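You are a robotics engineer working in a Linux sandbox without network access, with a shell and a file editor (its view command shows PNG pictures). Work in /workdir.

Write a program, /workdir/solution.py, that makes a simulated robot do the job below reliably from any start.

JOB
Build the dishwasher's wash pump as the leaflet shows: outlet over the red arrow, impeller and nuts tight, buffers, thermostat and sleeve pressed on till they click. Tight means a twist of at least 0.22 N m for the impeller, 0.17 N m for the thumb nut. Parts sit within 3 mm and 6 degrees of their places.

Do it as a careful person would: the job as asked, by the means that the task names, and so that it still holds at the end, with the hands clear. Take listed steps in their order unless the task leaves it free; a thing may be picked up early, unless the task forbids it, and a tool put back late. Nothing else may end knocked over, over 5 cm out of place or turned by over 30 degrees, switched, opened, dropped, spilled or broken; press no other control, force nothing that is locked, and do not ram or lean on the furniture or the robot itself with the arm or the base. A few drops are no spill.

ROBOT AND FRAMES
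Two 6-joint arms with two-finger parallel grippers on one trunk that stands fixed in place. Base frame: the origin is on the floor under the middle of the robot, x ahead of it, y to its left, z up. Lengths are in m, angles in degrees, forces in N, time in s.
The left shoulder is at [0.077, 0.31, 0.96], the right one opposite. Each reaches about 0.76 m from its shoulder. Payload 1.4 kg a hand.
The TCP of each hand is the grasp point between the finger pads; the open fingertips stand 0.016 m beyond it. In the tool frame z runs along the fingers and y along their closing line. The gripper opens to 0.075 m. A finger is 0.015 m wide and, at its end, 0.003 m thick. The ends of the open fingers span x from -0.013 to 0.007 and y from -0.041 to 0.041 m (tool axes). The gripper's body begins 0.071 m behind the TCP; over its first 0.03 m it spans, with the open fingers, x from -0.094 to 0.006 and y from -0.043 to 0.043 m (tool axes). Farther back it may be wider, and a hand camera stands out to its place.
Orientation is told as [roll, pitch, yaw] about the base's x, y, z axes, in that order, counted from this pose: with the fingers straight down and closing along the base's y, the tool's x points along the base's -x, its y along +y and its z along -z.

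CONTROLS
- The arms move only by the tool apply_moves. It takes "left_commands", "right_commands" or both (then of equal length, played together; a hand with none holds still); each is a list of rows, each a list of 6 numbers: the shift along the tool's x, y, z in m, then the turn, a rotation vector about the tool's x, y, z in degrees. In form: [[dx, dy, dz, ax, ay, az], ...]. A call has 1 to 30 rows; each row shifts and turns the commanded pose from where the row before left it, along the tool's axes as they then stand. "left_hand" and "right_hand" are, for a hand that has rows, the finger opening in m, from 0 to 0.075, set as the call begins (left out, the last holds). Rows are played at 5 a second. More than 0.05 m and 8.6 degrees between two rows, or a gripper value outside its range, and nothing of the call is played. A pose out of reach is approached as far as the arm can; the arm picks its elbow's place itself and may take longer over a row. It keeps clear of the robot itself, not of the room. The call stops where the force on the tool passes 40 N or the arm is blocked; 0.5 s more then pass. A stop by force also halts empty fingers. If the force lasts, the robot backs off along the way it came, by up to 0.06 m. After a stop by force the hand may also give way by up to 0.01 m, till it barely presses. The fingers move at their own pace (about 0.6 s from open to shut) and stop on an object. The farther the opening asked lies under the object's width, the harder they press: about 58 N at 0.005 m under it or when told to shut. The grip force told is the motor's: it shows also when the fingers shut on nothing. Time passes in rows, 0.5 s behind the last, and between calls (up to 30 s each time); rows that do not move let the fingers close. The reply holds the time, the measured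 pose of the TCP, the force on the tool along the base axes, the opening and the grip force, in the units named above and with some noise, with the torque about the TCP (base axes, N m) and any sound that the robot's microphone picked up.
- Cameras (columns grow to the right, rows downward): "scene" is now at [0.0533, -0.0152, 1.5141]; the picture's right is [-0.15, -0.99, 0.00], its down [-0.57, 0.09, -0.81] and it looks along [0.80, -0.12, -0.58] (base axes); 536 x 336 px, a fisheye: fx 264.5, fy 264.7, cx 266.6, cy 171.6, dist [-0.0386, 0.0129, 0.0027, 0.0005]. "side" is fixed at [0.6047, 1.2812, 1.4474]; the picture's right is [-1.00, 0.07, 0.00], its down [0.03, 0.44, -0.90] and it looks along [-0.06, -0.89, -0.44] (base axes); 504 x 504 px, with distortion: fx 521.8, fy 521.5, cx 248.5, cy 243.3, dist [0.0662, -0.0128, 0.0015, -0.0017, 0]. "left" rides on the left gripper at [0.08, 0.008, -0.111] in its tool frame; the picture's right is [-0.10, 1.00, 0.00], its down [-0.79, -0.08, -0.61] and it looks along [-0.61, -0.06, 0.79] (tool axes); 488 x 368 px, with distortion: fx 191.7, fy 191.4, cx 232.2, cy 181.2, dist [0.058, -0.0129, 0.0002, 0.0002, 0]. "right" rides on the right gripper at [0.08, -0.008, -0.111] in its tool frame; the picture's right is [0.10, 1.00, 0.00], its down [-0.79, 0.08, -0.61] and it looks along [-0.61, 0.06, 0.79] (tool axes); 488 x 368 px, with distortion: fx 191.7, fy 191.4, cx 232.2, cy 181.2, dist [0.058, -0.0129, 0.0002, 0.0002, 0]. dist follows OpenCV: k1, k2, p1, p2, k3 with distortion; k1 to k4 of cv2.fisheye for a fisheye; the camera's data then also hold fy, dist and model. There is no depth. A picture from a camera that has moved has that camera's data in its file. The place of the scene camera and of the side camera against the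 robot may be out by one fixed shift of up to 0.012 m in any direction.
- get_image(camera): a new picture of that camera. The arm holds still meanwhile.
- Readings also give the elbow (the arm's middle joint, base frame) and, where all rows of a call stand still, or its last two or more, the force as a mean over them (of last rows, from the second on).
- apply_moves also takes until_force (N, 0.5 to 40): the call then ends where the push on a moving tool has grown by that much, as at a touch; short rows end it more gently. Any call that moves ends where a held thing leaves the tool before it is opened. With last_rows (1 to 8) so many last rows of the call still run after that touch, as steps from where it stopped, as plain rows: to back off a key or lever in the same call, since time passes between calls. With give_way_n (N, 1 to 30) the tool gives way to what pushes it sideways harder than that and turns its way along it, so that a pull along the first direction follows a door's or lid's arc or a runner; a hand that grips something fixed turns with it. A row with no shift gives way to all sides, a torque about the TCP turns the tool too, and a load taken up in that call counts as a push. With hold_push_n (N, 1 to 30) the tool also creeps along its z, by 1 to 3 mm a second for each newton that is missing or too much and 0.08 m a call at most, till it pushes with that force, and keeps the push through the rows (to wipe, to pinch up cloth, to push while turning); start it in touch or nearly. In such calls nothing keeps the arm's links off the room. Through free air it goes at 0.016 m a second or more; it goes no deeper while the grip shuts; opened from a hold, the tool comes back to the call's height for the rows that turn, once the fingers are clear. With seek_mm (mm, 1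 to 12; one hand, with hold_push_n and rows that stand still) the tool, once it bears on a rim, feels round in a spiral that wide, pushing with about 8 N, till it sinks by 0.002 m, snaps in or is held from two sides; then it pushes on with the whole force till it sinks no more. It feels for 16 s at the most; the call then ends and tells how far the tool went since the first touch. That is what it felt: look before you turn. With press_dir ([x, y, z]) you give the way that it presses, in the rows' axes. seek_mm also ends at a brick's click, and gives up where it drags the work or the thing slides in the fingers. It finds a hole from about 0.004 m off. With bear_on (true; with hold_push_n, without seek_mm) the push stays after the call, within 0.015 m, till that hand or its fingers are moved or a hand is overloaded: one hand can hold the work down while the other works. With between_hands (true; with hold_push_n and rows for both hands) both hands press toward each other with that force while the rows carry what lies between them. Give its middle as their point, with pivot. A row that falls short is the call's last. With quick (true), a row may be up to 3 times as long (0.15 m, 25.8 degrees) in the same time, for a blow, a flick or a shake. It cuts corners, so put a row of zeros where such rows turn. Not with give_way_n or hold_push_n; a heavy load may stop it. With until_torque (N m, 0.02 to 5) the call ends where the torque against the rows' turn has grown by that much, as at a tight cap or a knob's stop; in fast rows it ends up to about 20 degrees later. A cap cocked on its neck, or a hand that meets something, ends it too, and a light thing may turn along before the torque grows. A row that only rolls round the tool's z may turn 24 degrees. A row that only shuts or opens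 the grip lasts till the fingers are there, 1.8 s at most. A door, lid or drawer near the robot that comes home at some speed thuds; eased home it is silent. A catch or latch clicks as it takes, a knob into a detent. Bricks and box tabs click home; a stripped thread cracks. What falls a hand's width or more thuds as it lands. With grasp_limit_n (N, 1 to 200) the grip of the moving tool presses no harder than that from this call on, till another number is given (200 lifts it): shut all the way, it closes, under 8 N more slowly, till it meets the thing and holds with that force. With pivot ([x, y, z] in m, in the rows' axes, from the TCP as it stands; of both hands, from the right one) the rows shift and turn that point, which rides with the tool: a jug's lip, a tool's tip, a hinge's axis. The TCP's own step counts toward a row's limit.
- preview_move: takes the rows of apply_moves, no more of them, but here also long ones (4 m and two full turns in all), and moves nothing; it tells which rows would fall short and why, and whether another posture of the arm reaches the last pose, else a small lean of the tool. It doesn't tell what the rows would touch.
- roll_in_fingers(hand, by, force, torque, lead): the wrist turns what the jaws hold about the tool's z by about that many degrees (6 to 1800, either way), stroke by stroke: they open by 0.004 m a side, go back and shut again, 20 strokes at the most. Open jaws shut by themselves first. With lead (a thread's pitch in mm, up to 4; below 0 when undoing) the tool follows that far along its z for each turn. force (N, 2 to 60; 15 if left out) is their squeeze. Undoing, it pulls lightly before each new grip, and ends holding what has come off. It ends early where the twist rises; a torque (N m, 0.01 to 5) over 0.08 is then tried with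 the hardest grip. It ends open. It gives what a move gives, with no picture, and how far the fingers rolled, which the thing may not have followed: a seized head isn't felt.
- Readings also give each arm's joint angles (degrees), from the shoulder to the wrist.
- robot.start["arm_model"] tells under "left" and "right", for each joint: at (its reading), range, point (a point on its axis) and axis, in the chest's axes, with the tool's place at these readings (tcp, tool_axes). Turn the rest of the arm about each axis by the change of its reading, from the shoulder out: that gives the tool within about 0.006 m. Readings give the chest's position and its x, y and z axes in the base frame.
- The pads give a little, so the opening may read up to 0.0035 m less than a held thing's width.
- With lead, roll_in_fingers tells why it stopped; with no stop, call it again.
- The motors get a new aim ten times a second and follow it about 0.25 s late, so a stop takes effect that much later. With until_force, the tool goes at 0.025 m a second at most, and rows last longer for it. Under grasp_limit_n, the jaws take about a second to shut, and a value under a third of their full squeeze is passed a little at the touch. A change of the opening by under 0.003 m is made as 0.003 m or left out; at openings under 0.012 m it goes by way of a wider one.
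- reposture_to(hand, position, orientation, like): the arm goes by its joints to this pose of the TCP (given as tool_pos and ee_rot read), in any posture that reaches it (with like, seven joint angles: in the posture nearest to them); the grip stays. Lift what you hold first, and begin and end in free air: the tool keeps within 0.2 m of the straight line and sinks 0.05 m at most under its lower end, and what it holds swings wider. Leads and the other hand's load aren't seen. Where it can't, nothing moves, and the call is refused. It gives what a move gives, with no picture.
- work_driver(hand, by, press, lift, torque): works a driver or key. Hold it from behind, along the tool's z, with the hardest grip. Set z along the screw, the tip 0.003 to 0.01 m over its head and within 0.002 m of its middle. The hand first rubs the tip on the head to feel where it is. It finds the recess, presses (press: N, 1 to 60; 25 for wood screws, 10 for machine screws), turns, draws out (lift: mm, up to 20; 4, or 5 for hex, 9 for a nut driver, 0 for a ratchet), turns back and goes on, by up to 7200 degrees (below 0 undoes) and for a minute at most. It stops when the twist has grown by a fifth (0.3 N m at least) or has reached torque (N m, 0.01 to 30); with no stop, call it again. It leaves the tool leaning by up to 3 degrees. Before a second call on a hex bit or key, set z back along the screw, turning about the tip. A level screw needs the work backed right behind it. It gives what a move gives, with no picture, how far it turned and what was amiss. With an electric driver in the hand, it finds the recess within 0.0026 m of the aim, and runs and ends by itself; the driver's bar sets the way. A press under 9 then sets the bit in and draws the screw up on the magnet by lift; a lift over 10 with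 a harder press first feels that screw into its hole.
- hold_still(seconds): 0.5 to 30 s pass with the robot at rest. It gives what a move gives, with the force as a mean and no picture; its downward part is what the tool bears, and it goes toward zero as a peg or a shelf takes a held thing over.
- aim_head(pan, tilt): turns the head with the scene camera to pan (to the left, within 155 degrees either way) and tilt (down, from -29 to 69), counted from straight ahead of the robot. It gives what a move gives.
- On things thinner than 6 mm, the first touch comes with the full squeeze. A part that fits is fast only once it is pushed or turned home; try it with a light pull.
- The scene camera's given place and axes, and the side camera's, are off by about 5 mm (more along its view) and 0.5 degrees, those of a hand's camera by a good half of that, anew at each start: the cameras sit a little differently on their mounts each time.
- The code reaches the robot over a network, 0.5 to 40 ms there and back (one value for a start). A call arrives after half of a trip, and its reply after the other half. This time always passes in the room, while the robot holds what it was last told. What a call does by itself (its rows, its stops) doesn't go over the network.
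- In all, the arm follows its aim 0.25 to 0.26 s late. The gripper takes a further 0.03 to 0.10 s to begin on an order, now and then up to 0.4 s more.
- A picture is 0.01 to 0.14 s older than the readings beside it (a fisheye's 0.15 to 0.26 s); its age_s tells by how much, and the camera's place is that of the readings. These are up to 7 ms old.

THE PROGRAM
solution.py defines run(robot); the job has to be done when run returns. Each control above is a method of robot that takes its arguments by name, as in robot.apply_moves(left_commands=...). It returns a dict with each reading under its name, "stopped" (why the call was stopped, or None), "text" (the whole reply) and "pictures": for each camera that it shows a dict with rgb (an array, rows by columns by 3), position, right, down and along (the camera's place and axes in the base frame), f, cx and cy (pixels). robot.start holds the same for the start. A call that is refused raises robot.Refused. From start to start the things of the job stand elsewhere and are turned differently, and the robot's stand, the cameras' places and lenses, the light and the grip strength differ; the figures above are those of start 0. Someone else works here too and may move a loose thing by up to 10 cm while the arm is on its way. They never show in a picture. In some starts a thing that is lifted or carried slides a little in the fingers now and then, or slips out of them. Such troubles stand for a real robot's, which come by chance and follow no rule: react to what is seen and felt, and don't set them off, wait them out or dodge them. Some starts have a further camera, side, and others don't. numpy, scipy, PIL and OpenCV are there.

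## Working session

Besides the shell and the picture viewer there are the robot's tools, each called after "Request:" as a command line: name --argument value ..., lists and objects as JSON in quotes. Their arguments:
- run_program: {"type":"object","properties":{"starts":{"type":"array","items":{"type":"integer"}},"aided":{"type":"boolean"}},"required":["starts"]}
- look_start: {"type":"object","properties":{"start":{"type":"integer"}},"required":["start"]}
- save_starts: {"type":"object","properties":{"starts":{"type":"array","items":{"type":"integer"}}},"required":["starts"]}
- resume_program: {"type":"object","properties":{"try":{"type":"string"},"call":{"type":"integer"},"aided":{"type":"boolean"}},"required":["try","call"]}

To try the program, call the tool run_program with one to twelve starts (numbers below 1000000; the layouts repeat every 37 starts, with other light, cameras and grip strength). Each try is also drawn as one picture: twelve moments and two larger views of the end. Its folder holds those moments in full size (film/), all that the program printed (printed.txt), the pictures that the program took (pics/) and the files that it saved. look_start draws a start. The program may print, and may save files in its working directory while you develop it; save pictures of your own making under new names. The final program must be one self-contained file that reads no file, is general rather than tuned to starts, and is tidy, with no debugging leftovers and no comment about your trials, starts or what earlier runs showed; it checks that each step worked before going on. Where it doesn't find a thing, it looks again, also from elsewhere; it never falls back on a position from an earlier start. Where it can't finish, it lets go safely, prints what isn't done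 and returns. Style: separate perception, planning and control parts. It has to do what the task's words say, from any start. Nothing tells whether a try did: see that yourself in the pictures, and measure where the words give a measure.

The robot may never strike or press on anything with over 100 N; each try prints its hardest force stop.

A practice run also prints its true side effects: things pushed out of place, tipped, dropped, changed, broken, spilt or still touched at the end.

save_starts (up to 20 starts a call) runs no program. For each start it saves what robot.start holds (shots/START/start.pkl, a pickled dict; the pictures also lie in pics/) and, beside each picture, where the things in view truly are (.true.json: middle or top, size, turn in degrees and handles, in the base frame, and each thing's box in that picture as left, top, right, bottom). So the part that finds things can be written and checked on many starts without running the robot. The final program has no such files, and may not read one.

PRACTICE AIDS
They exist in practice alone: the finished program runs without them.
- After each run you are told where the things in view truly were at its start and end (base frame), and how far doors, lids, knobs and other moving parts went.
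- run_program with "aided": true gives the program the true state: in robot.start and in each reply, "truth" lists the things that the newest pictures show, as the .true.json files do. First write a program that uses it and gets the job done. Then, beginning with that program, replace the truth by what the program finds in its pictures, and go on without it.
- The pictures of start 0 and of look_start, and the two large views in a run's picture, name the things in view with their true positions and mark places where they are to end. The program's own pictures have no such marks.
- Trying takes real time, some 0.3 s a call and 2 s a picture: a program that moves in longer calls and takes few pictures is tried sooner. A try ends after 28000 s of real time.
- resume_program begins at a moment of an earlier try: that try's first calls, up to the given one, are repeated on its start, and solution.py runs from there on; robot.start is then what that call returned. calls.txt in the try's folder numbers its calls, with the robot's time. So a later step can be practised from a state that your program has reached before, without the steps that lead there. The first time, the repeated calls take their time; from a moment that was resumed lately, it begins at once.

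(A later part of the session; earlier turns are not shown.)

```bash
cd /workdir; cat src/f_plan.py
```

```text
# =============================================================================================
# Planning: grips, viewpoints and routes that the arms can reach without touching anything
# =============================================================================================

PINCH = np.array([2., 0, 16.5])  # the point between the fingertips that is set on a part's axis
TOE = np.array([5.5, 0, 16.5])  # the fingertips' lowest corner when the hand leans forward
# How a part is held: its width, the fingertips' height on it, the squeeze (N), the room that
# each finger leaves on the way down, how far to the side of the part's axis the fingers close,
# and, for rubber that has to stay round, how little they close into it.
Hold = namedtuple('Hold', 'width tip squeeze room aside nip', defaults=(6., 0., 0.))
HOLDS = {
    'motor': Hold(7.7, 62, 50), 'buffer': Hold(22, 7, 40), 'capacitor': Hold(28, 34, 30),
    'slinger': Hold(15, 3.3, 10, 3.5, nip=.7), 'seal plate': Hold(29.6, 5.3, 45),
    'seal seat': Hold(20.6, 7, 35), 'spring seal': Hold(23, 4, 40), 'impeller': Hold(52, 4, 25),
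    'gasket': Hold(4.5, -.8, 10, aside=43), 'heater tube': Hold(72, 17, 30),
    'guide ring': Hold(72, 5, 20), 'housing': Hold(29, 55, 50), 'nut': Hold(24, 5, 25),
    'sleeve': Hold(37.8, 4.5, 10, 4.5, nip=1.5), 'thermostat': Hold(14, 19, 40),
    'clamp ring': Hold(44, 2.5, 8),
}
LEANS = np.array([15, 8, 22, 29, 36, 42]) * DEG
HEADINGS = np.arange(0, 360, 15) * DEG
LEAST_GAP, LEAST_MARGIN, TRAVEL_GAP, ARM_GAP = 2., 4., 14., 15.
HOVER = 45.  # height from which a hand comes straight down on its work
ROW_SHIFT, ROW_TURN = 46., 8.2 * DEG
NO_POINTS = np.empty((0, 3))
TRUNK = np.array([(-10, 0, z, 125) for z in range(700, 1200, 60)], float)

# Where a part is to go: its pose on a base; the heights over that pose at which it is threaded
# onto or into something, and at which it is clear of everything; how far the hand must be free
# to turn it; and the height at which it is let go because the fingers find no room below.
Seat = namedtuple('Seat', 'base local gate clear twist drop', defaults=(0., 0., 0., 0.))
Plan = namedtuple('Plan', 'score side grip seat')


def opening_for(name, room=6.):
    hold = HOLDS[name]
    return min(hold.width + 2 * min(room, hold.room), FULL_OPENING)


def hover_for(name):
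    return max(HOVER, SHAPES[name].height + 15 - HOLDS[name].tip)


def grip_on(name, heading, lean, aside=0.):
    """A tool pose in the frame of an upright part."""
    tips = pose(Z * (HOLDS[name].tip + 4.5 * abs(np.sin(lean))), hand_axes(heading, lean))
    return tips @ pose(Y * aside - PINCH)


def grips_on(name, there):
    """Tool poses in the frame of a part that rests at this pose. Grips under one key differ
    only by a turn that leaves the part looking the same."""
    hold, folds = HOLDS[name], SHAPES[name].folds
    if tilt_of(there) > 60 * DEG:
        middle = pose(transform(there, Z * hold.tip) - 5.2 * Z)
        for way, lean in itertools.product((1, -1), range(-30, 45, 10)):
            tips = middle @ pose(axes=hand_axes(bearing(way * there[:3, 2]), lean * DEG))
            yield (way, lean), inverse(there) @ raised(tips, 5 * abs(np.sin(lean * DEG))) @ pose(-PINCH)
        return
    for heading, lean, aside in itertools.product(HEADINGS, LEANS, {hold.aside, -hold.aside}):
        kind = round(heading / DEG) % (360 // folds) if folds else 0
        yield (kind, lean, aside), grip_on(name, heading, lean, aside)


def stations(length):
    """Shares of a way that is `length` rows long, with short steps at both ends."""
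    result, left = [], length
    for stride in itertools.chain((.12, .45), itertools.repeat(.9)):
        if result and left < .03:
            break
        result.insert(0, left)
        left -= stride
    return np.array([result[0] / 3] * bool(result[0] > .45) + result) / length


def rows_between(a, b):
    gap = difference(b, a)
    return max(norm(gap[:3]) / ROW_SHIFT, norm(gap[3:]) / ROW_TURN, 1e-6)


def arm_balls(side, q, opening):
    """Balls (x, y, z, radius) that enclose an arm."""
    tool, places, _ = chain(side, q)
    links = np.r_[np.linspace(places[1], places[2], 5), np.linspace(places[2], places[3], 7),
                  places[4:5]]
    hand = np.array([(-44, 0, -120, 42), (88, 0, -117, 30), (40, 0, -120, 24)] + [
        (x, way * y, z, r) for way in (1, -1) for x, y, z, r in (
            (-18, 30, -68, 34), (-68, 30, -64, 36), (-18, opening / 2 + 4, -28, 26),
            (-3, opening / 2, 4, 14))])
    radii = np.repeat([44., 52., 44.], [5, 7, 1])
    return np.r_[np.c_[links, radii], np.c_[transform(tool, hand[:, :3]), hand[:, 3]]]


def gap_between(balls, others):
    return np.min(norm(balls[:, None, :3] - others[:, :3]) - balls[:, 3:] - others[:, 3])


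class Obstacles:
    """The things on the bench as a cloud of points, with the table and the leaflet."""

    def __init__(self, world, ignore=(), floor=0.):
        self.world, self.floor = world, floor  # floor: a layer over the table that is kept out of
        self.points = np.concatenate([NO_POINTS] + [
            transform(world.pose(thing), thing.shape.cloud) for thing in world.found()
            if thing not in ignore and not isinstance(thing.parent, Hand)])

    def gap(self, tool, pieces, load=NO_POINTS, fingertips=0.):
        """The least distance to anything from hulls and a load's points that ride with the tool.
        The fingertips may come nearer to the table by the given length."""
        world, load = self.world, transform(tool, load)
        corners = np.concatenate([transform(tool @ inverse(shift), hull.corners)
                                  for hull, shift in pieces] + [load])
        above = corners[:, 2] - world.support_height(corners) - self.floor
        above[norm(transform(inverse(tool), corners)[:, ::2] - PINCH[::2]) < 12] += fingertips
        x, y, z = transform(inverse(world.pose(world.bench)), corners).T
        leaflet = np.max([LEAFLET_FOOT + .15 * z - x, abs(y) - LEAFLET_SIDE, z - LEAFLET_TOP], axis=0)
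        near = self.points[np.all((self.points > corners.min(axis=0) - 30)
                                  & (self.points < corners.max(axis=0) + 30), axis=1)]
        gap = min(above.min(), leaflet.min(), 30, cloud_gap(near, tool, pieces))
        if len(load) and len(near):
            gap = min(gap, cKDTree(near).query(load, distance_upper_bound=30)[0].min() - 2)
        return gap


def cloud_gap(points, tool, pieces):
    local = transform(inverse(tool), points)
    return min(hull.distance(transform(shift, local)).min(initial=99) for hull, shift in pieces)


class Planner:
    """Chooses how to do each move; it moves nothing."""

    def __init__(self, world):
        self.world, self.arm_gap = world, ARM_GAP

    def body(self, side):
        """The hulls of a hand as it is now, and the points of what it holds."""
        hand = self.world.hands[side]
        load = [transform(thing.local, thing.shape.cloud[::3])
                for thing in self.world.things if thing.parent is hand]
        return gripper_pieces(hand.opening), np.concatenate([NO_POINTS] + load)

    def margin(self, side, tools):
        """How far the poses lie within the arm's reach and clear of the trunk."""
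        least = np.inf
        for tool in tools:
            q, margin = self.world.joints_for(side, tool)
            least = min(least, margin)
            if least < LEAST_MARGIN:
                break
            least = min(least, gap_between(arm_balls(side, q, 50)[8:], TRUNK) + 8)
        return least

    def tool_score(self, side, tool, opening, obstacles, rise):
        """How good a pose is to work in and to rise from; None if it can't be taken."""
        margin = self.margin(side, [tool, raised(tool, rise)])
        if margin < LEAST_MARGIN:
            return None
        pieces = gripper_pieces(opening)
        room = min(obstacles.gap(raised(tool, 2.5), pieces, fingertips=8),
                   obstacles.gap(raised(tool, 20), pieces))
        if room < LEAST_GAP:
            return None
        return 3 * np.log(min(room, 10)) + 1.5 * np.log(min(margin, 25))

    def strain(self, side, tool):
        """How far an arm is from its middle posture, and from the lean and the short reach at
        which it is stiffest."""
        return (.8 * abs(self.world.joints_for(side, tool)[0][4:]).sum() + 5 * abs(tilt_of(-tool) - LEANS[0])
                + (norm((tool[:3, 3] - shoulder(side))[:2]) / 330) ** 2)

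    def picking(self, side, name, grip, there, obstacles):
        """How good a grip is for taking up a part that rests at this pose; None if it won't do."""
        tool, pieces = there @ grip, gripper_pieces(opening_for(name))
        score = self.tool_score(side, tool, opening_for(name), obstacles, hover_for(name))
        points = transform(there, SHAPES[name].cloud)
        if score is None or min(cloud_gap(points, raised(tool, z), pieces)
                                for z in (0, 8, 16)) < (2 if name == 'motor' else -1.5):
            return None
        return score - self.strain(side, tool)

    def placing(self, side, name, grip, seat, obstacles):
        """The best of a seat's equivalent turns for a part held with this grip, and its score."""
        folds, best = SHAPES[name].folds, (None, None)
        if tilt_of(seat.local) > .1 or name == 'motor':
            turns = [0]
        elif folds and seat.base is not self.world.bench:
            turns = np.arange(folds) * 2 * np.pi / folds
        else:
            turns = HEADINGS
        above, rise = self.world.pose(seat.base), seat.clear + 20 - seat.drop
        for turn in turns:
            local = seat.local @ turned(Z * turn)
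            scores = []
            for twist in np.linspace(0, seat.twist, 1 + int(abs(seat.twist) / .5)):
                tool = raised(above @ local @ turned(Z * twist), seat.drop) @ grip
                scores.append(self.tool_score(side, tool, opening_for(name, 4), obstacles, rise))
                if scores[-1] is None:
                    break
            if scores[-1] is not None:
                score = min(scores) - self.strain(side, above @ local @ grip)
                if best[0] is None or score > best[0]:
                    best = score, seat._replace(local=local)
        return best

    def transfer(self, thing, there, seat):
        """The best way for one hand to bring a part from this pose to a seat, or None."""
        obstacles, plans = Obstacles(self.world, self.world.family(thing)), []
        for side in SIGN:
            picks = {}
            for key, grip in grips_on(thing.name, there):
                score = self.picking(side, thing.name, grip, there, obstacles)
                if score is not None and (key not in picks or score > picks[key][0]):
                    picks[key] = score, grip
            for score, grip in picks.values():
                there_score, chosen = self.placing(side, thing.name, grip, seat, obstacles)
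                if chosen:
                    plans.append(Plan(score + there_score, side, grip, chosen))
        return max(plans, key=lambda plan: plan.score, default=None)

    def touch(self, thing, spots, opening):
        """The best way to set the fingertips on a thing, or None. Each spot is a point in the
        thing's frame, a heading of the hand in the room and a bonus."""
        there, plans = self.world.pose(thing), []
        obstacles = Obstacles(self.world, [thing] + [thing.parent] * (thing.parent is not self.world.motor))
        for side, (spot, heading, bonus), lean in itertools.product(SIGN, spots, LEANS):
            tool = pose(transform(there, spot), hand_axes(heading, lean)) @ pose(-TOE)
            score = self.tool_score(side, tool, opening, obstacles, HOVER)
            if score is not None:
                plans.append(Plan(score + bonus - 2 * self.strain(side, tool), side, inverse(there) @ tool, None))
        return max(plans, key=lambda plan: plan.score, default=None)

    def twist_range(self, side, thing, tool_at):
        """The angles between which a hand can turn a part on its seat, with a half turn at most."""
        obstacles, ends = Obstacles(self.world, [thing]), [0., 0.]
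        for _, (k, step) in itertools.product(range(17), enumerate((-10 * DEG, 10 * DEG))):
            if ends[1] - ends[0] < 175 * DEG and self.tool_score(
                    side, tool_at(ends[k] + step, 0), opening_for(thing.name, 5), obstacles, 8) is not None:
                ends[k] += step
        return ends

    def free_places(self, thing, towards):
        """Clear, level places on the bench for a part, those nearest to a point first."""
        world = self.world
        grid = np.stack(np.meshgrid(np.arange(TABLE_FRONT, LEAFLET_FOOT, 10.),
                                    np.arange(-450, 451, 10.), 0), -1).reshape(-1, 3)
        grid = grid[grid[:, 0] > TABLE_FRONT + thing.shape.radius + 12]
        spots, radius = transform(world.pose(world.bench), grid), thing.shape.radius
        spots[:, 2] = world.support_height(spots)
        others = Obstacles(world, [thing] + world.trays).points[:, :2]
        room = cKDTree(others).query(spots[:, :2])[0] - radius
        off_motor = np.max(abs(transform(inverse(world.pose(world.motor)), spots)[:, :2]) - BASE_HALF, axis=1)
        free = (room > 12) & (off_motor > radius + 12) & (abs(world.tray_margin(spots)) > radius + 14)
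        spots, cost = spots[free], (norm((spots - towards)[:, :2]) - 3 * np.minimum(room, 40))[free]
        while len(spots):
            best = spots[cost.argmin()]
            yield best
            apart = norm(spots - best) > 45
            spots, cost = spots[apart], cost[apart]

    def detour(self, thing, seat):
        """A move to a free place from which the part can go on to its seat, or None."""
        world, there = self.world, self.world.pose(thing)
        ways = resting_ways(thing.name)
        rests = ways[0][::3] if tilt_of(there) > 60 * DEG else ways[-1][:1]
        for towards in ((330, 0, 0), (380, 260, 0), (380, -260, 0)):
            for spot in itertools.islice(self.free_places(thing, towards), 4):
                for rest in rests:
                    local = inverse(world.pose(world.bench)) @ pose(spot) @ rest
                    if tilt_of(there) > 60 * DEG:
                        spin = np.arctan2(there[2, 1], there[2, 0]) - np.arctan2(local[2, 1], local[2, 0])
                        local = local @ turned(-Z * spin)
                    plan = self.transfer(thing, there, Seat(world.bench, local))
                    if plan and self.transfer(thing, world.pose(world.bench) @ plan.seat.local, seat):
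                        return plan
        return None

    def straight(self, side, start, goal, pace=1.):
        """Joint path along a straight line between two true tool poses."""
        solved = [self.world.joints_for(side, between(start, goal, share))
                  for share in stations(rows_between(start, goal) / pace)]
        if min(margin for _, margin in solved) < -6:
            raise Crowded('a pose is out of reach')
        return [q for q, _ in solved]

    def swing(self, side, start, goal):
        """Joint path on which all joints turn in step."""
        tools = [forward(side, q) for q in np.linspace(start, goal, 7)]
        length = 6 * max(rows_between(a, b) for a, b in zip(tools, tools[1:]))
        return [start + share * (goal - start) for share in stations(length)]

    def arms_gap(self, side, q):
        other = self.world.hands[OTHER[side]]
        return gap_between(arm_balls(side, q, self.world.hands[side].opening),
                           arm_balls(other.side, other.q, other.opening))

    def keep_apart(self, paths):
        """Do the arms stay clear of each other when they follow their paths together?"""
        if len(paths) < 2:
            return True
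        balls = [[arm_balls(side, q, FULL_OPENING) for q in path] for side, path in paths.items()]
        return all(gap_between(*(own[min(k, len(own) - 1)] for own in balls)) > self.arm_gap
                   for k in range(max(map(len, balls))))

    def above(self, side, tool, level):
        """The pose at a higher level over a tool pose, drawn in or out as the arm's reach asks."""
        inward = polar(1, bearing(shoulder(side) - tool[:3, 3]))
        lifted = raised(tool, max(level - tool[2, 3], 0))
        for shift in (0, 10, -10, 20, -20, 35, -35, 50, -50) if level > tool[2, 3] + HOVER else (0,):
            if self.world.joints_for(side, pose(inward * shift) @ lifted)[1] > -4 * (not shift):
                return pose(inward * shift) @ lifted
        return None

    def route(self, side, goal):
        """Joint path up, across and down to a tool pose, as low as is safe; None if none is."""
        world, hand = self.world, self.world.hands[side]
        unseen = max((part.shape.height for part in world.parts if part.parent is None), default=0)
        start, body, obstacles = world.pose(hand), self.body(side), Obstacles(world, floor=unseen)
        apart = min(self.arm_gap, self.arms_gap(side, hand.q) - 1)
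        roomiest, ends = (LEAST_GAP + 2, None), [start, goal]
        for level in min(start[2, 3], goal[2, 3]) + np.r_[0:301:25]:
            higher = [self.above(side, end, level) for end in (start, goal)]
            ends = [old if new is None else new for old, new in zip(ends, higher)]
            first, last = (world.joints_for(side, end)[0] for end in ends)
            across, room = np.linspace(first, last, int(2 * rows_between(*ends)) + 2), np.inf
            for q in across[np.argsort(np.arange(len(across)) * .618 % 1)][::-1]:
                room = min(room, obstacles.gap(world.tool_at(side, q), *body))
                if room <= roomiest[0]:
                    break
            else:
                up = self.straight(side, start, ends[0]) if ends[0][2, 3] > start[2, 3] else []
                down = self.straight(side, ends[1], goal) if ends[1][2, 3] > goal[2, 3] else []
                path = up + self.swing(side, first, last) + down
                if all(self.arms_gap(side, q) > apart for q in path):
                    roomiest = room, path
                    if room > TRAVEL_GAP:
                        break
        return roomiest[1]

    def aimed(self, side, target, distance, heading, lean, ahead=14 * DEG, aside=0., roll=0.):
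        """The tool pose in which the hand's camera has the target at the given angles from z."""
        axes = hand_axes(heading, lean) @ rotation(Z * roll)
        sight = axes @ rotation(X * aside) @ rotation(-Y * ahead) @ Z
        return pose(target - distance * sight - axes @ self.world.cameras[side].local[:3, 3], axes)

    def viewpoint(self, side, target, distance, turn=0.):
        """A pose from which a hand's camera looks at the target as steeply as it can."""
        obstacles, body = Obstacles(self.world), self.body(side)
        heading = .6 * bearing(target - shoulder(side)) + turn
        for farther, lean in itertools.product((0, 50, 100), np.arange(0, 65, 5) * DEG):
            tool = self.aimed(side, target, distance + farther, heading, lean)
            if self.margin(side, [tool]) > 8 and obstacles.gap(tool, *body) > 25:
                return tool
        return None

    def lookout(self, side, thing, tools):
        """A pose from which one hand watches what the other holds; `tools` are the poses that
        the other hand takes in its work, the most delicate one first."""
        world, worker = self.world, self.world.hands[OTHER[side]]
        joints = [world.joints_for(worker.side, tool)[0] for tool in tools]
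        balls = np.concatenate([arm_balls(worker.side, q, worker.opening + 10) for q in joints])
        there = tools[0] @ inverse(world.pose(worker)) @ world.pose(thing)
        target = there[:3, 3]
        own_sight = target - transform(tools[0], world.cameras[worker.side].local[:3, 3])
        radial, now = bearing(target - shoulder(side)), world.pose(world.hands[side])
        choices = [(now, 1.15)] + [
            (self.aimed(side, target, distance, radial + turn * DEG, lean * DEG, 8 * DEG,
                        aside * DEG, roll * DEG), 1.)
            for distance, turn, lean, (aside, roll) in itertools.product(
                (175, 210, 250, 310), range(-75, 76, 25), (25, 42, 58),
                ((0, 0), (30, 0), (-30, 0), (0, 60), (0, -60)))]
        ranked = []
        for tool, bonus in choices:
            q, margin = world.joints_for(side, tool)
            if margin > 6 and gap_between(arm_balls(side, q, FULL_OPENING), np.r_[balls, TRUNK[:1]]) > self.arm_gap + 8:
                sight = target - transform(tool, world.cameras[side].local[:3, 3])
                crossing = norm(np.cross(sight, own_sight)) / norm(sight) / norm(own_sight)
                ranked.append((bonus * crossing * 200 / norm(sight), tool))
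        obstacles, pieces, best = Obstacles(world), gripper_pieces(FULL_OPENING), (.15, None)
        for score, tool in sorted(ranked, key=lambda r: -r[0]):
            if score > best[0] and self.margin(side, [tool]) > 6 and obstacles.gap(tool, pieces) > 20:
                camera = tool @ world.cameras[side].local
                shown = self.share_shown(thing.shape, there, camera, [
                    (tools[0], gripper_pieces(worker.opening)), (tool, gripper_pieces(FULL_OPENING, False))])
                best = max(best, (score * shown, tool), key=lambda r: r[0])
        return best[1]

    def in_sight(self, side, thing):
        """Would a hand's camera show a thing well from where it is?"""
        world = self.world
        camera = world.pose(world.cameras[side])
        grippers = [(world.pose(hand), gripper_pieces(hand.opening, hand.side != side))
                    for hand in world.hands.values()]
        return (norm(world.place(thing) - camera[:3, 3]) < 370
                and self.share_shown(thing.shape, world.pose(thing), camera, grippers) > .15)

    @staticmethod
    def share_shown(shape, there, camera, grippers):
        """How much of a part's edges a camera would see past the grippers."""
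        eye = transform(inverse(there), camera[:3, 3])
        points = shape.edges(eye, .02)[0]
        points = transform(there, points[~shape.hides(points, eye)])
        seen = transform(inverse(camera), points)
        shown = np.all(abs(seen[:, :2]) < seen[:, 2:] * (1.05, .82), axis=1)
        for tool, pieces in grippers:
            for hull, shift in pieces:
                local = shift @ inverse(tool)
                shown &= ~hull.hides(transform(local, points), transform(local, camera[:3, 3]), .8)
        return shown.mean()
```

```bash
cd /workdir; cat src/d_vision.py
```

```text
# =============================================================================================
# Perception: fitting the models to pictures
# =============================================================================================

EDGE_SPACING = 2.5  # pixels between sample points
EDGE_CONTRAST = 9.  # colour step per pixel at which an edge counts half
DIRECTIONS = 8
SEEN = .42  # least quality of a fit that is believed
GONE = .27  # merit under which a thing that should show is taken to be elsewhere
Samples = namedtuple('Samples', 'thing points tangents plainness')


def tone(rgb):
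    """Brightness, redness and blueness, as logarithms."""
    return np.log(rgb + 12) @ np.float32([[1 / 3, 1, 0], [1 / 3, -1, -1], [1 / 3, 0, 1]])


class View:
    """A picture with its lens, prepared for edge search."""

    def __init__(self, picture, camera):
        self.camera, self.rgb = camera, picture['rgb'].astype(np.float32)
        self.focal = np.array([picture['f'], picture.get('fy', picture['f'])])
        self.centre = np.array([picture['cx'], picture['cy']])
        self.fisheye = picture.get('model') == 'fisheye'
        self.lens = picture.get('dist', np.zeros(5))
        self.size = np.array(self.rgb.shape[1::-1])
        self.tones, self.responses = tone(self.rgb), {}
        brightness = cv2.GaussianBlur(self.rgb.mean(axis=2), (0, 0), 1.5)
        self.contrast = EDGE_CONTRAST * (.35 + brightness / 170) / self.softness()

    def softness(self, extra=1.5):
        """Width of the picture's edges in pixels, from how little a further blur flattens them."""
        grey = self.rgb.mean(axis=2)
        sharp, soft = (np.hypot(cv2.Sobel(image, -1, 1, 0), cv2.Sobel(image, -1, 0, 1))
                       for image in (grey, cv2.GaussianBlur(grey, (0, 0), extra)))
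        crests = (soft > np.percentile(soft, 93)) & (sharp >= cv2.blur(sharp, (3, 3)) * 1.04)
        ratio = np.clip(np.median(soft[crests] / sharp[crests]), .4, .85)
        return extra * ratio / np.sqrt(1 - ratio ** 2)

    def project(self, points):
        """Pixels of points given in the camera's frame."""
        x, y, z = np.moveaxis(points, -1, 0)
        k = self.lens
        if self.fisheye:
            r = np.hypot(x, y) + 1e-9
            angle = np.arctan2(r, z)
            scale = angle * np.polyval([k[3], k[2], k[1], k[0], 1], angle ** 2) / r
            return np.stack([x * scale, y * scale], -1) * self.focal + self.centre
        a, b = x / np.maximum(z, 1), y / np.maximum(z, 1)
        r2 = np.minimum(a * a + b * b, 4)
        scale = np.polyval([k[4], k[1], k[0], 1], r2) + 2 * k[2] * b + 2 * k[3] * a
        plane = np.stack([a * scale + k[3] * r2, b * scale + k[2] * r2], -1)
        return plane * self.focal + self.centre

    def contains(self, pixels, border=4):
        return np.all((pixels > border) & (pixels < self.size - 1 - border), axis=-1)

    def read(self, image, pixels, blend=cv2.INTER_LINEAR):
        return cv2.remap(image, pixels.astype(np.float32), None, blend,
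                         borderMode=cv2.BORDER_REPLICATE)

    def likeness(self, patch):
        """How well each pixel agrees with a patch's colour, from 0 to 1."""
        if patch not in self.responses:
            wanted = tone(np.float32(patch.colour))
            grain = 1 / np.mean(patch.colour)
            leeway = np.float32([patch.gloss, .045 + grain, .065 + grain]) + np.float32([0, .2, .22]) * abs(wanted)
            miss = np.sum(np.square((self.tones - wanted) / leeway), axis=-1)
            self.responses[patch] = 1 / (1 + np.square(miss / 6))
        return self.responses[patch]

    def response(self, blur):
        """How much each pixel looks like an edge, for each direction of its normal."""
        if blur not in self.responses and blur:
            kernel = np.ones((int(blur) * 2 - 1,) * 2, np.uint8)
            self.responses[blur] = np.array([
                cv2.GaussianBlur(cv2.dilate(layer, kernel), (0, 0), blur * .6)
                for layer in self.response(0)])
        elif blur not in self.responses:
            du, dv = (cv2.Sobel(self.rgb, cv2.CV_32F, a, 1 - a) / 8 for a in (1, 0))
            angles = np.arange(DIRECTIONS) * np.pi / DIRECTIONS
            steps = np.array([norm(du * np.float32(np.cos(a)) + dv * np.float32(np.sin(a)))
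                              for a in angles])
            steps = np.maximum(steps - np.roll(steps, DIRECTIONS // 2, axis=0), 0)
            around = cv2.GaussianBlur(steps.max(axis=0), (0, 0), 2.5)
            self.responses[0] = steps / (steps + (self.contrast + around) * .6)
        return self.responses[blur]

    def edge_score(self, pixels, normals, blur):
        """Summed edge response for each of several placings of the same sample points."""
        layer = np.round(bearing(normals.T).T / np.pi * DIRECTIONS).astype(int) % DIRECTIONS
        pixels = np.clip(pixels, 0, self.size - 1) + layer[..., None] * (0, self.size[1])
        return self.read(self.response(blur).reshape(-1, self.size[0]), pixels).sum(axis=1)

    def nearest_edges(self, pixels, normals, width):
        """Distance along each normal to the likeliest edge, and how far to trust it."""
        reach = int(2 * width + 1) + .5
        steps = np.arange(-reach, reach + .1, .5)
        across = pixels[:, None] + steps[:, None] * normals[:, None]
        along = (normals[:, ::-1] * (1, -1))[:, None]
        profile = sum(self.read(self.rgb, across + s * along, cv2.INTER_CUBIC) for s in (-1, 0, 1))
        slope = norm(profile[:, 2:] - profile[:, :-2]) / 3
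        before, here, after, steps = slope[:, :-2], slope[:, 1:-1], slope[:, 2:], steps[2:-2]
        contrast = self.read(self.contrast, pixels[None])[0]
        merit = ((here >= before) & (here > after)) * here / (here + 2 * contrast[:, None])
        merit = merit * np.exp(-.5 * (steps / width) ** 2)
        best = np.arange(len(pixels)), merit.argmax(axis=1)
        a, b, c = before[best], here[best], after[best]
        offsets = steps[best[1]] + .5 * np.clip(.5 * (a - c) / (a - 2 * b + c - 1e-9), -1, 1)
        strength = (merit[best] > 0) * b ** 2 / (b ** 2 + contrast ** 2)
        return offsets, strength / (1 + (offsets / (.8 * width)) ** 2) ** 2


class Fitter:
    """Moves the world's estimate till the models' edges lie on those of one picture."""

    def __init__(self, world, view):
        self.world, self.view = world, view
        self.random = np.random.default_rng(0)

    def hidden(self, points, eye, ignore=None):
        """Which of the points (in the room) are behind a thing or a gripper?"""
        world = self.world
        result = np.zeros(len(points), bool)
        centre = points.mean(axis=0)
        sight, extent = centre - eye, norm(points - centre).max()
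        for thing in world.found():
            if thing is not ignore:
                local = inverse(world.pose(thing))
                middle = transform(world.pose(thing), thing.shape.middle) - eye
                miss = norm(middle - sight * np.clip(middle @ sight / (sight @ sight), 0, 1))
                if miss < extent + np.hypot(thing.shape.radius, thing.shape.height / 2):
                    result |= thing.shape.hides(transform(local, points), transform(local, eye))
        for hand in world.hands.values():
            tool = inverse(world.pose(hand))
            own = self.view.camera.parent is hand
            for hull, shift in gripper_pieces(hand.opening, with_camera=not own):
                local = shift @ tool
                result |= hull.hides(transform(local, points), transform(local, eye), .8)
        return result

    def sample(self, things):
        """The edge points of these things that should be in the picture."""
        world, view = self.world, self.view
        eye, found = world.place(view.camera), []
        for thing in things:
            here = world.pose(thing)
            own_eye = transform(inverse(here), eye)
            points, tangents = thing.shape.edges(own_eye, EDGE_SPACING / view.focal[0])
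            seen = transform(world.relative(thing, view.camera), points)
            keep = view.contains(view.project(seen)) & (seen[:, 2] > .45 * norm(seen))
            if keep.any() and len(thing.shape.tubes):
                keep[keep] = ~self.hidden(transform(here, points[keep]), eye)
            if keep.sum() >= 8:
                points, tangents, plainness = points[keep], tangents[keep], np.ones(keep.sum())
                if thing.name in DULL:
                    plainness[~thing.shape.on_outline(points, tangents, own_eye)] = DULL[thing.name]
                found.append(Samples(thing, points, tangents, plainness))
        return found

    def linearise(self, samples, state):
        """Pixels and normals of the samples, and their change with each thing's own twist."""
        known, result = {}, []
        camera, camera_slope = self.view.camera.locate(state, known)
        for thing, points, tangents, _ in samples:
            here, slope = thing.locate(state, known)
            points = transform(here, points)
            centre = points.mean(axis=0)
            seen = transform(inverse(camera), points)
            pixels, *shifted = self.view.project(seen + np.r_[[0 * X], camera[:3, :3] * .1][:, None])
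            flow = np.stack(shifted, -1) * 10 - pixels[..., None] * 10
            along = np.einsum('nij,nj->ni', flow, tangents @ here[:3, :3].T)
            normals = along[:, ::-1] * (-1, 1) / (norm(along)[:, None] + 1e-9)
            flow = np.concatenate([flow, np.cross((points - centre)[:, None], flow)], axis=2)
            result.append((pixels, normals, flow, twist_at(centre) @ (slope - camera_slope),
                           self.model_error(points - centre, centre - camera[:3, 3])))
        return result

    def model_error(self, offsets, sight):
        """Covariance of the twist by which even a perfect fit of a thing may be off."""
        pixel = norm(sight) / self.view.focal[0]
        size, direction = np.sqrt(np.mean(norm(offsets) ** 2)), sight / norm(sight)
        depth = (.08 + .08 * pixel) / size * norm(sight)
        error = np.diag(np.repeat([(.05 + .1 * pixel) ** 2, ((.1 + .15 * pixel) / size) ** 2], 3))
        error[:3, :3] += np.outer(direction, direction) * depth ** 2
        return error

    def search(self, samples):
        """The likeliest state within the uncertainty, found without gradients."""
        world, view = self.world, self.view
        pixels, normals, flows, slopes, _ = zip(*self.linearise(samples, world.state))
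        slope = np.vstack(slopes)
        shared = world.covariance @ slope.T
        values, vectors = np.linalg.eigh(slope @ shared)
        values, vectors = values[values > 1e-12], vectors[:, values > 1e-12]
        root = vectors * np.sqrt(values)
        flow = np.concatenate([f @ root[6 * k:6 * k + 6] for k, f in enumerate(flows)])
        every = max(1, len(flow) // 250)
        pixels, normals = np.concatenate(pixels)[::every], np.concatenate(normals)[::every]
        flow = flow[::every].reshape(2 * len(pixels), -1)
        _, sizes, modes = np.linalg.svd(flow, full_matrices=False)
        sizes = sizes / np.sqrt(len(pixels))
        if sizes[0] < .6:
            return world.state
        modes, sizes = modes[sizes > .3][:8], sizes[sizes > .3][:8]
        flow = (flow @ modes.T).T.astype(np.float32)

        def best_of(tries, blur, count):
            moved = pixels + (tries.astype(np.float32) @ flow).reshape(len(tries), -1, 2)
            score = view.edge_score(moved, normals, blur) * every - .5 * norm(tries) ** 2
            return tries[np.argsort(-score)[:count]]

        blur = next((b for b in (1, 2, 3) if np.prod(np.maximum(2.5 * sizes / b, 1)) < 3000), 5)
        count = int(np.clip(np.prod(np.maximum(3 * sizes / blur, 1)), 60, 5000))
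        tries = self.random.normal(size=(count, len(sizes))) * np.minimum(sizes / blur, 1.25)
        tries = best_of(np.r_[tries, 0 * tries[:1]], blur, 16)
        for blur, step in [(b, b) for b in (5, 3, 3, 2, 2, 1, 1) if b <= blur] + [(0, .6), (0, .35)]:
            noise = self.random.normal(size=(len(tries), 20, len(sizes)))
            noise[:, 0] = 0
            near = tries[:, None] + noise * np.minimum(.7 * step / sizes, .7)
            tries = best_of(near.reshape(-1, len(sizes)), blur, 12)
        return world.state + shared @ (vectors / np.sqrt(values)) @ (tries[0] @ modes)

    def fit(self, things):
        """Updates the world; returns the quality (0 to 1) of each thing that is in view."""
        world = self.world
        samples = self.sample(things)
        if not samples:
            return {}
        prior, state = world.state, self.search(samples)
        if state is not prior:
            world.state, world.known = state, {}
            samples = self.sample(things) or samples
            world.state, world.known = prior, {}
        for width in (1.6, 1.3, 1.1, 1., 1.):
            size = 6 * len(samples)
            information, pull, slopes, quality = np.zeros((size, size)), np.zeros(size), [], {}
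            for k, (pixels, normals, flow, slope, error) in enumerate(self.linearise(samples, state)):
                offsets, weights = self.view.nearest_edges(pixels, normals, width)
                quality[samples[k].thing] = mean = np.average(weights, weights=samples[k].plainness)
                weights *= np.clip((mean - SEEN) / .12 + .7, 0, 1) / .4 ** 2
                rows = np.einsum('ni,nij->nj', normals, flow)
                block, own = rows.T @ (rows * weights[:, None]), slice(6 * k, 6 * k + 6)
                damping = np.linalg.inv(np.eye(6) + block @ error)
                information[own, own] = damping @ block
                pull[own] = damping @ rows.T @ (weights * offsets)
                slopes.append(slope)
            slope = np.vstack(slopes)
            shared = world.covariance @ slope.T
            gain = shared @ np.linalg.inv(np.eye(size) + information @ slope @ shared)
            state = prior + gain @ (pull + information @ slope @ (state - prior))
        world.correct(state, world.covariance - gain @ information @ shared.T)
        return quality
```

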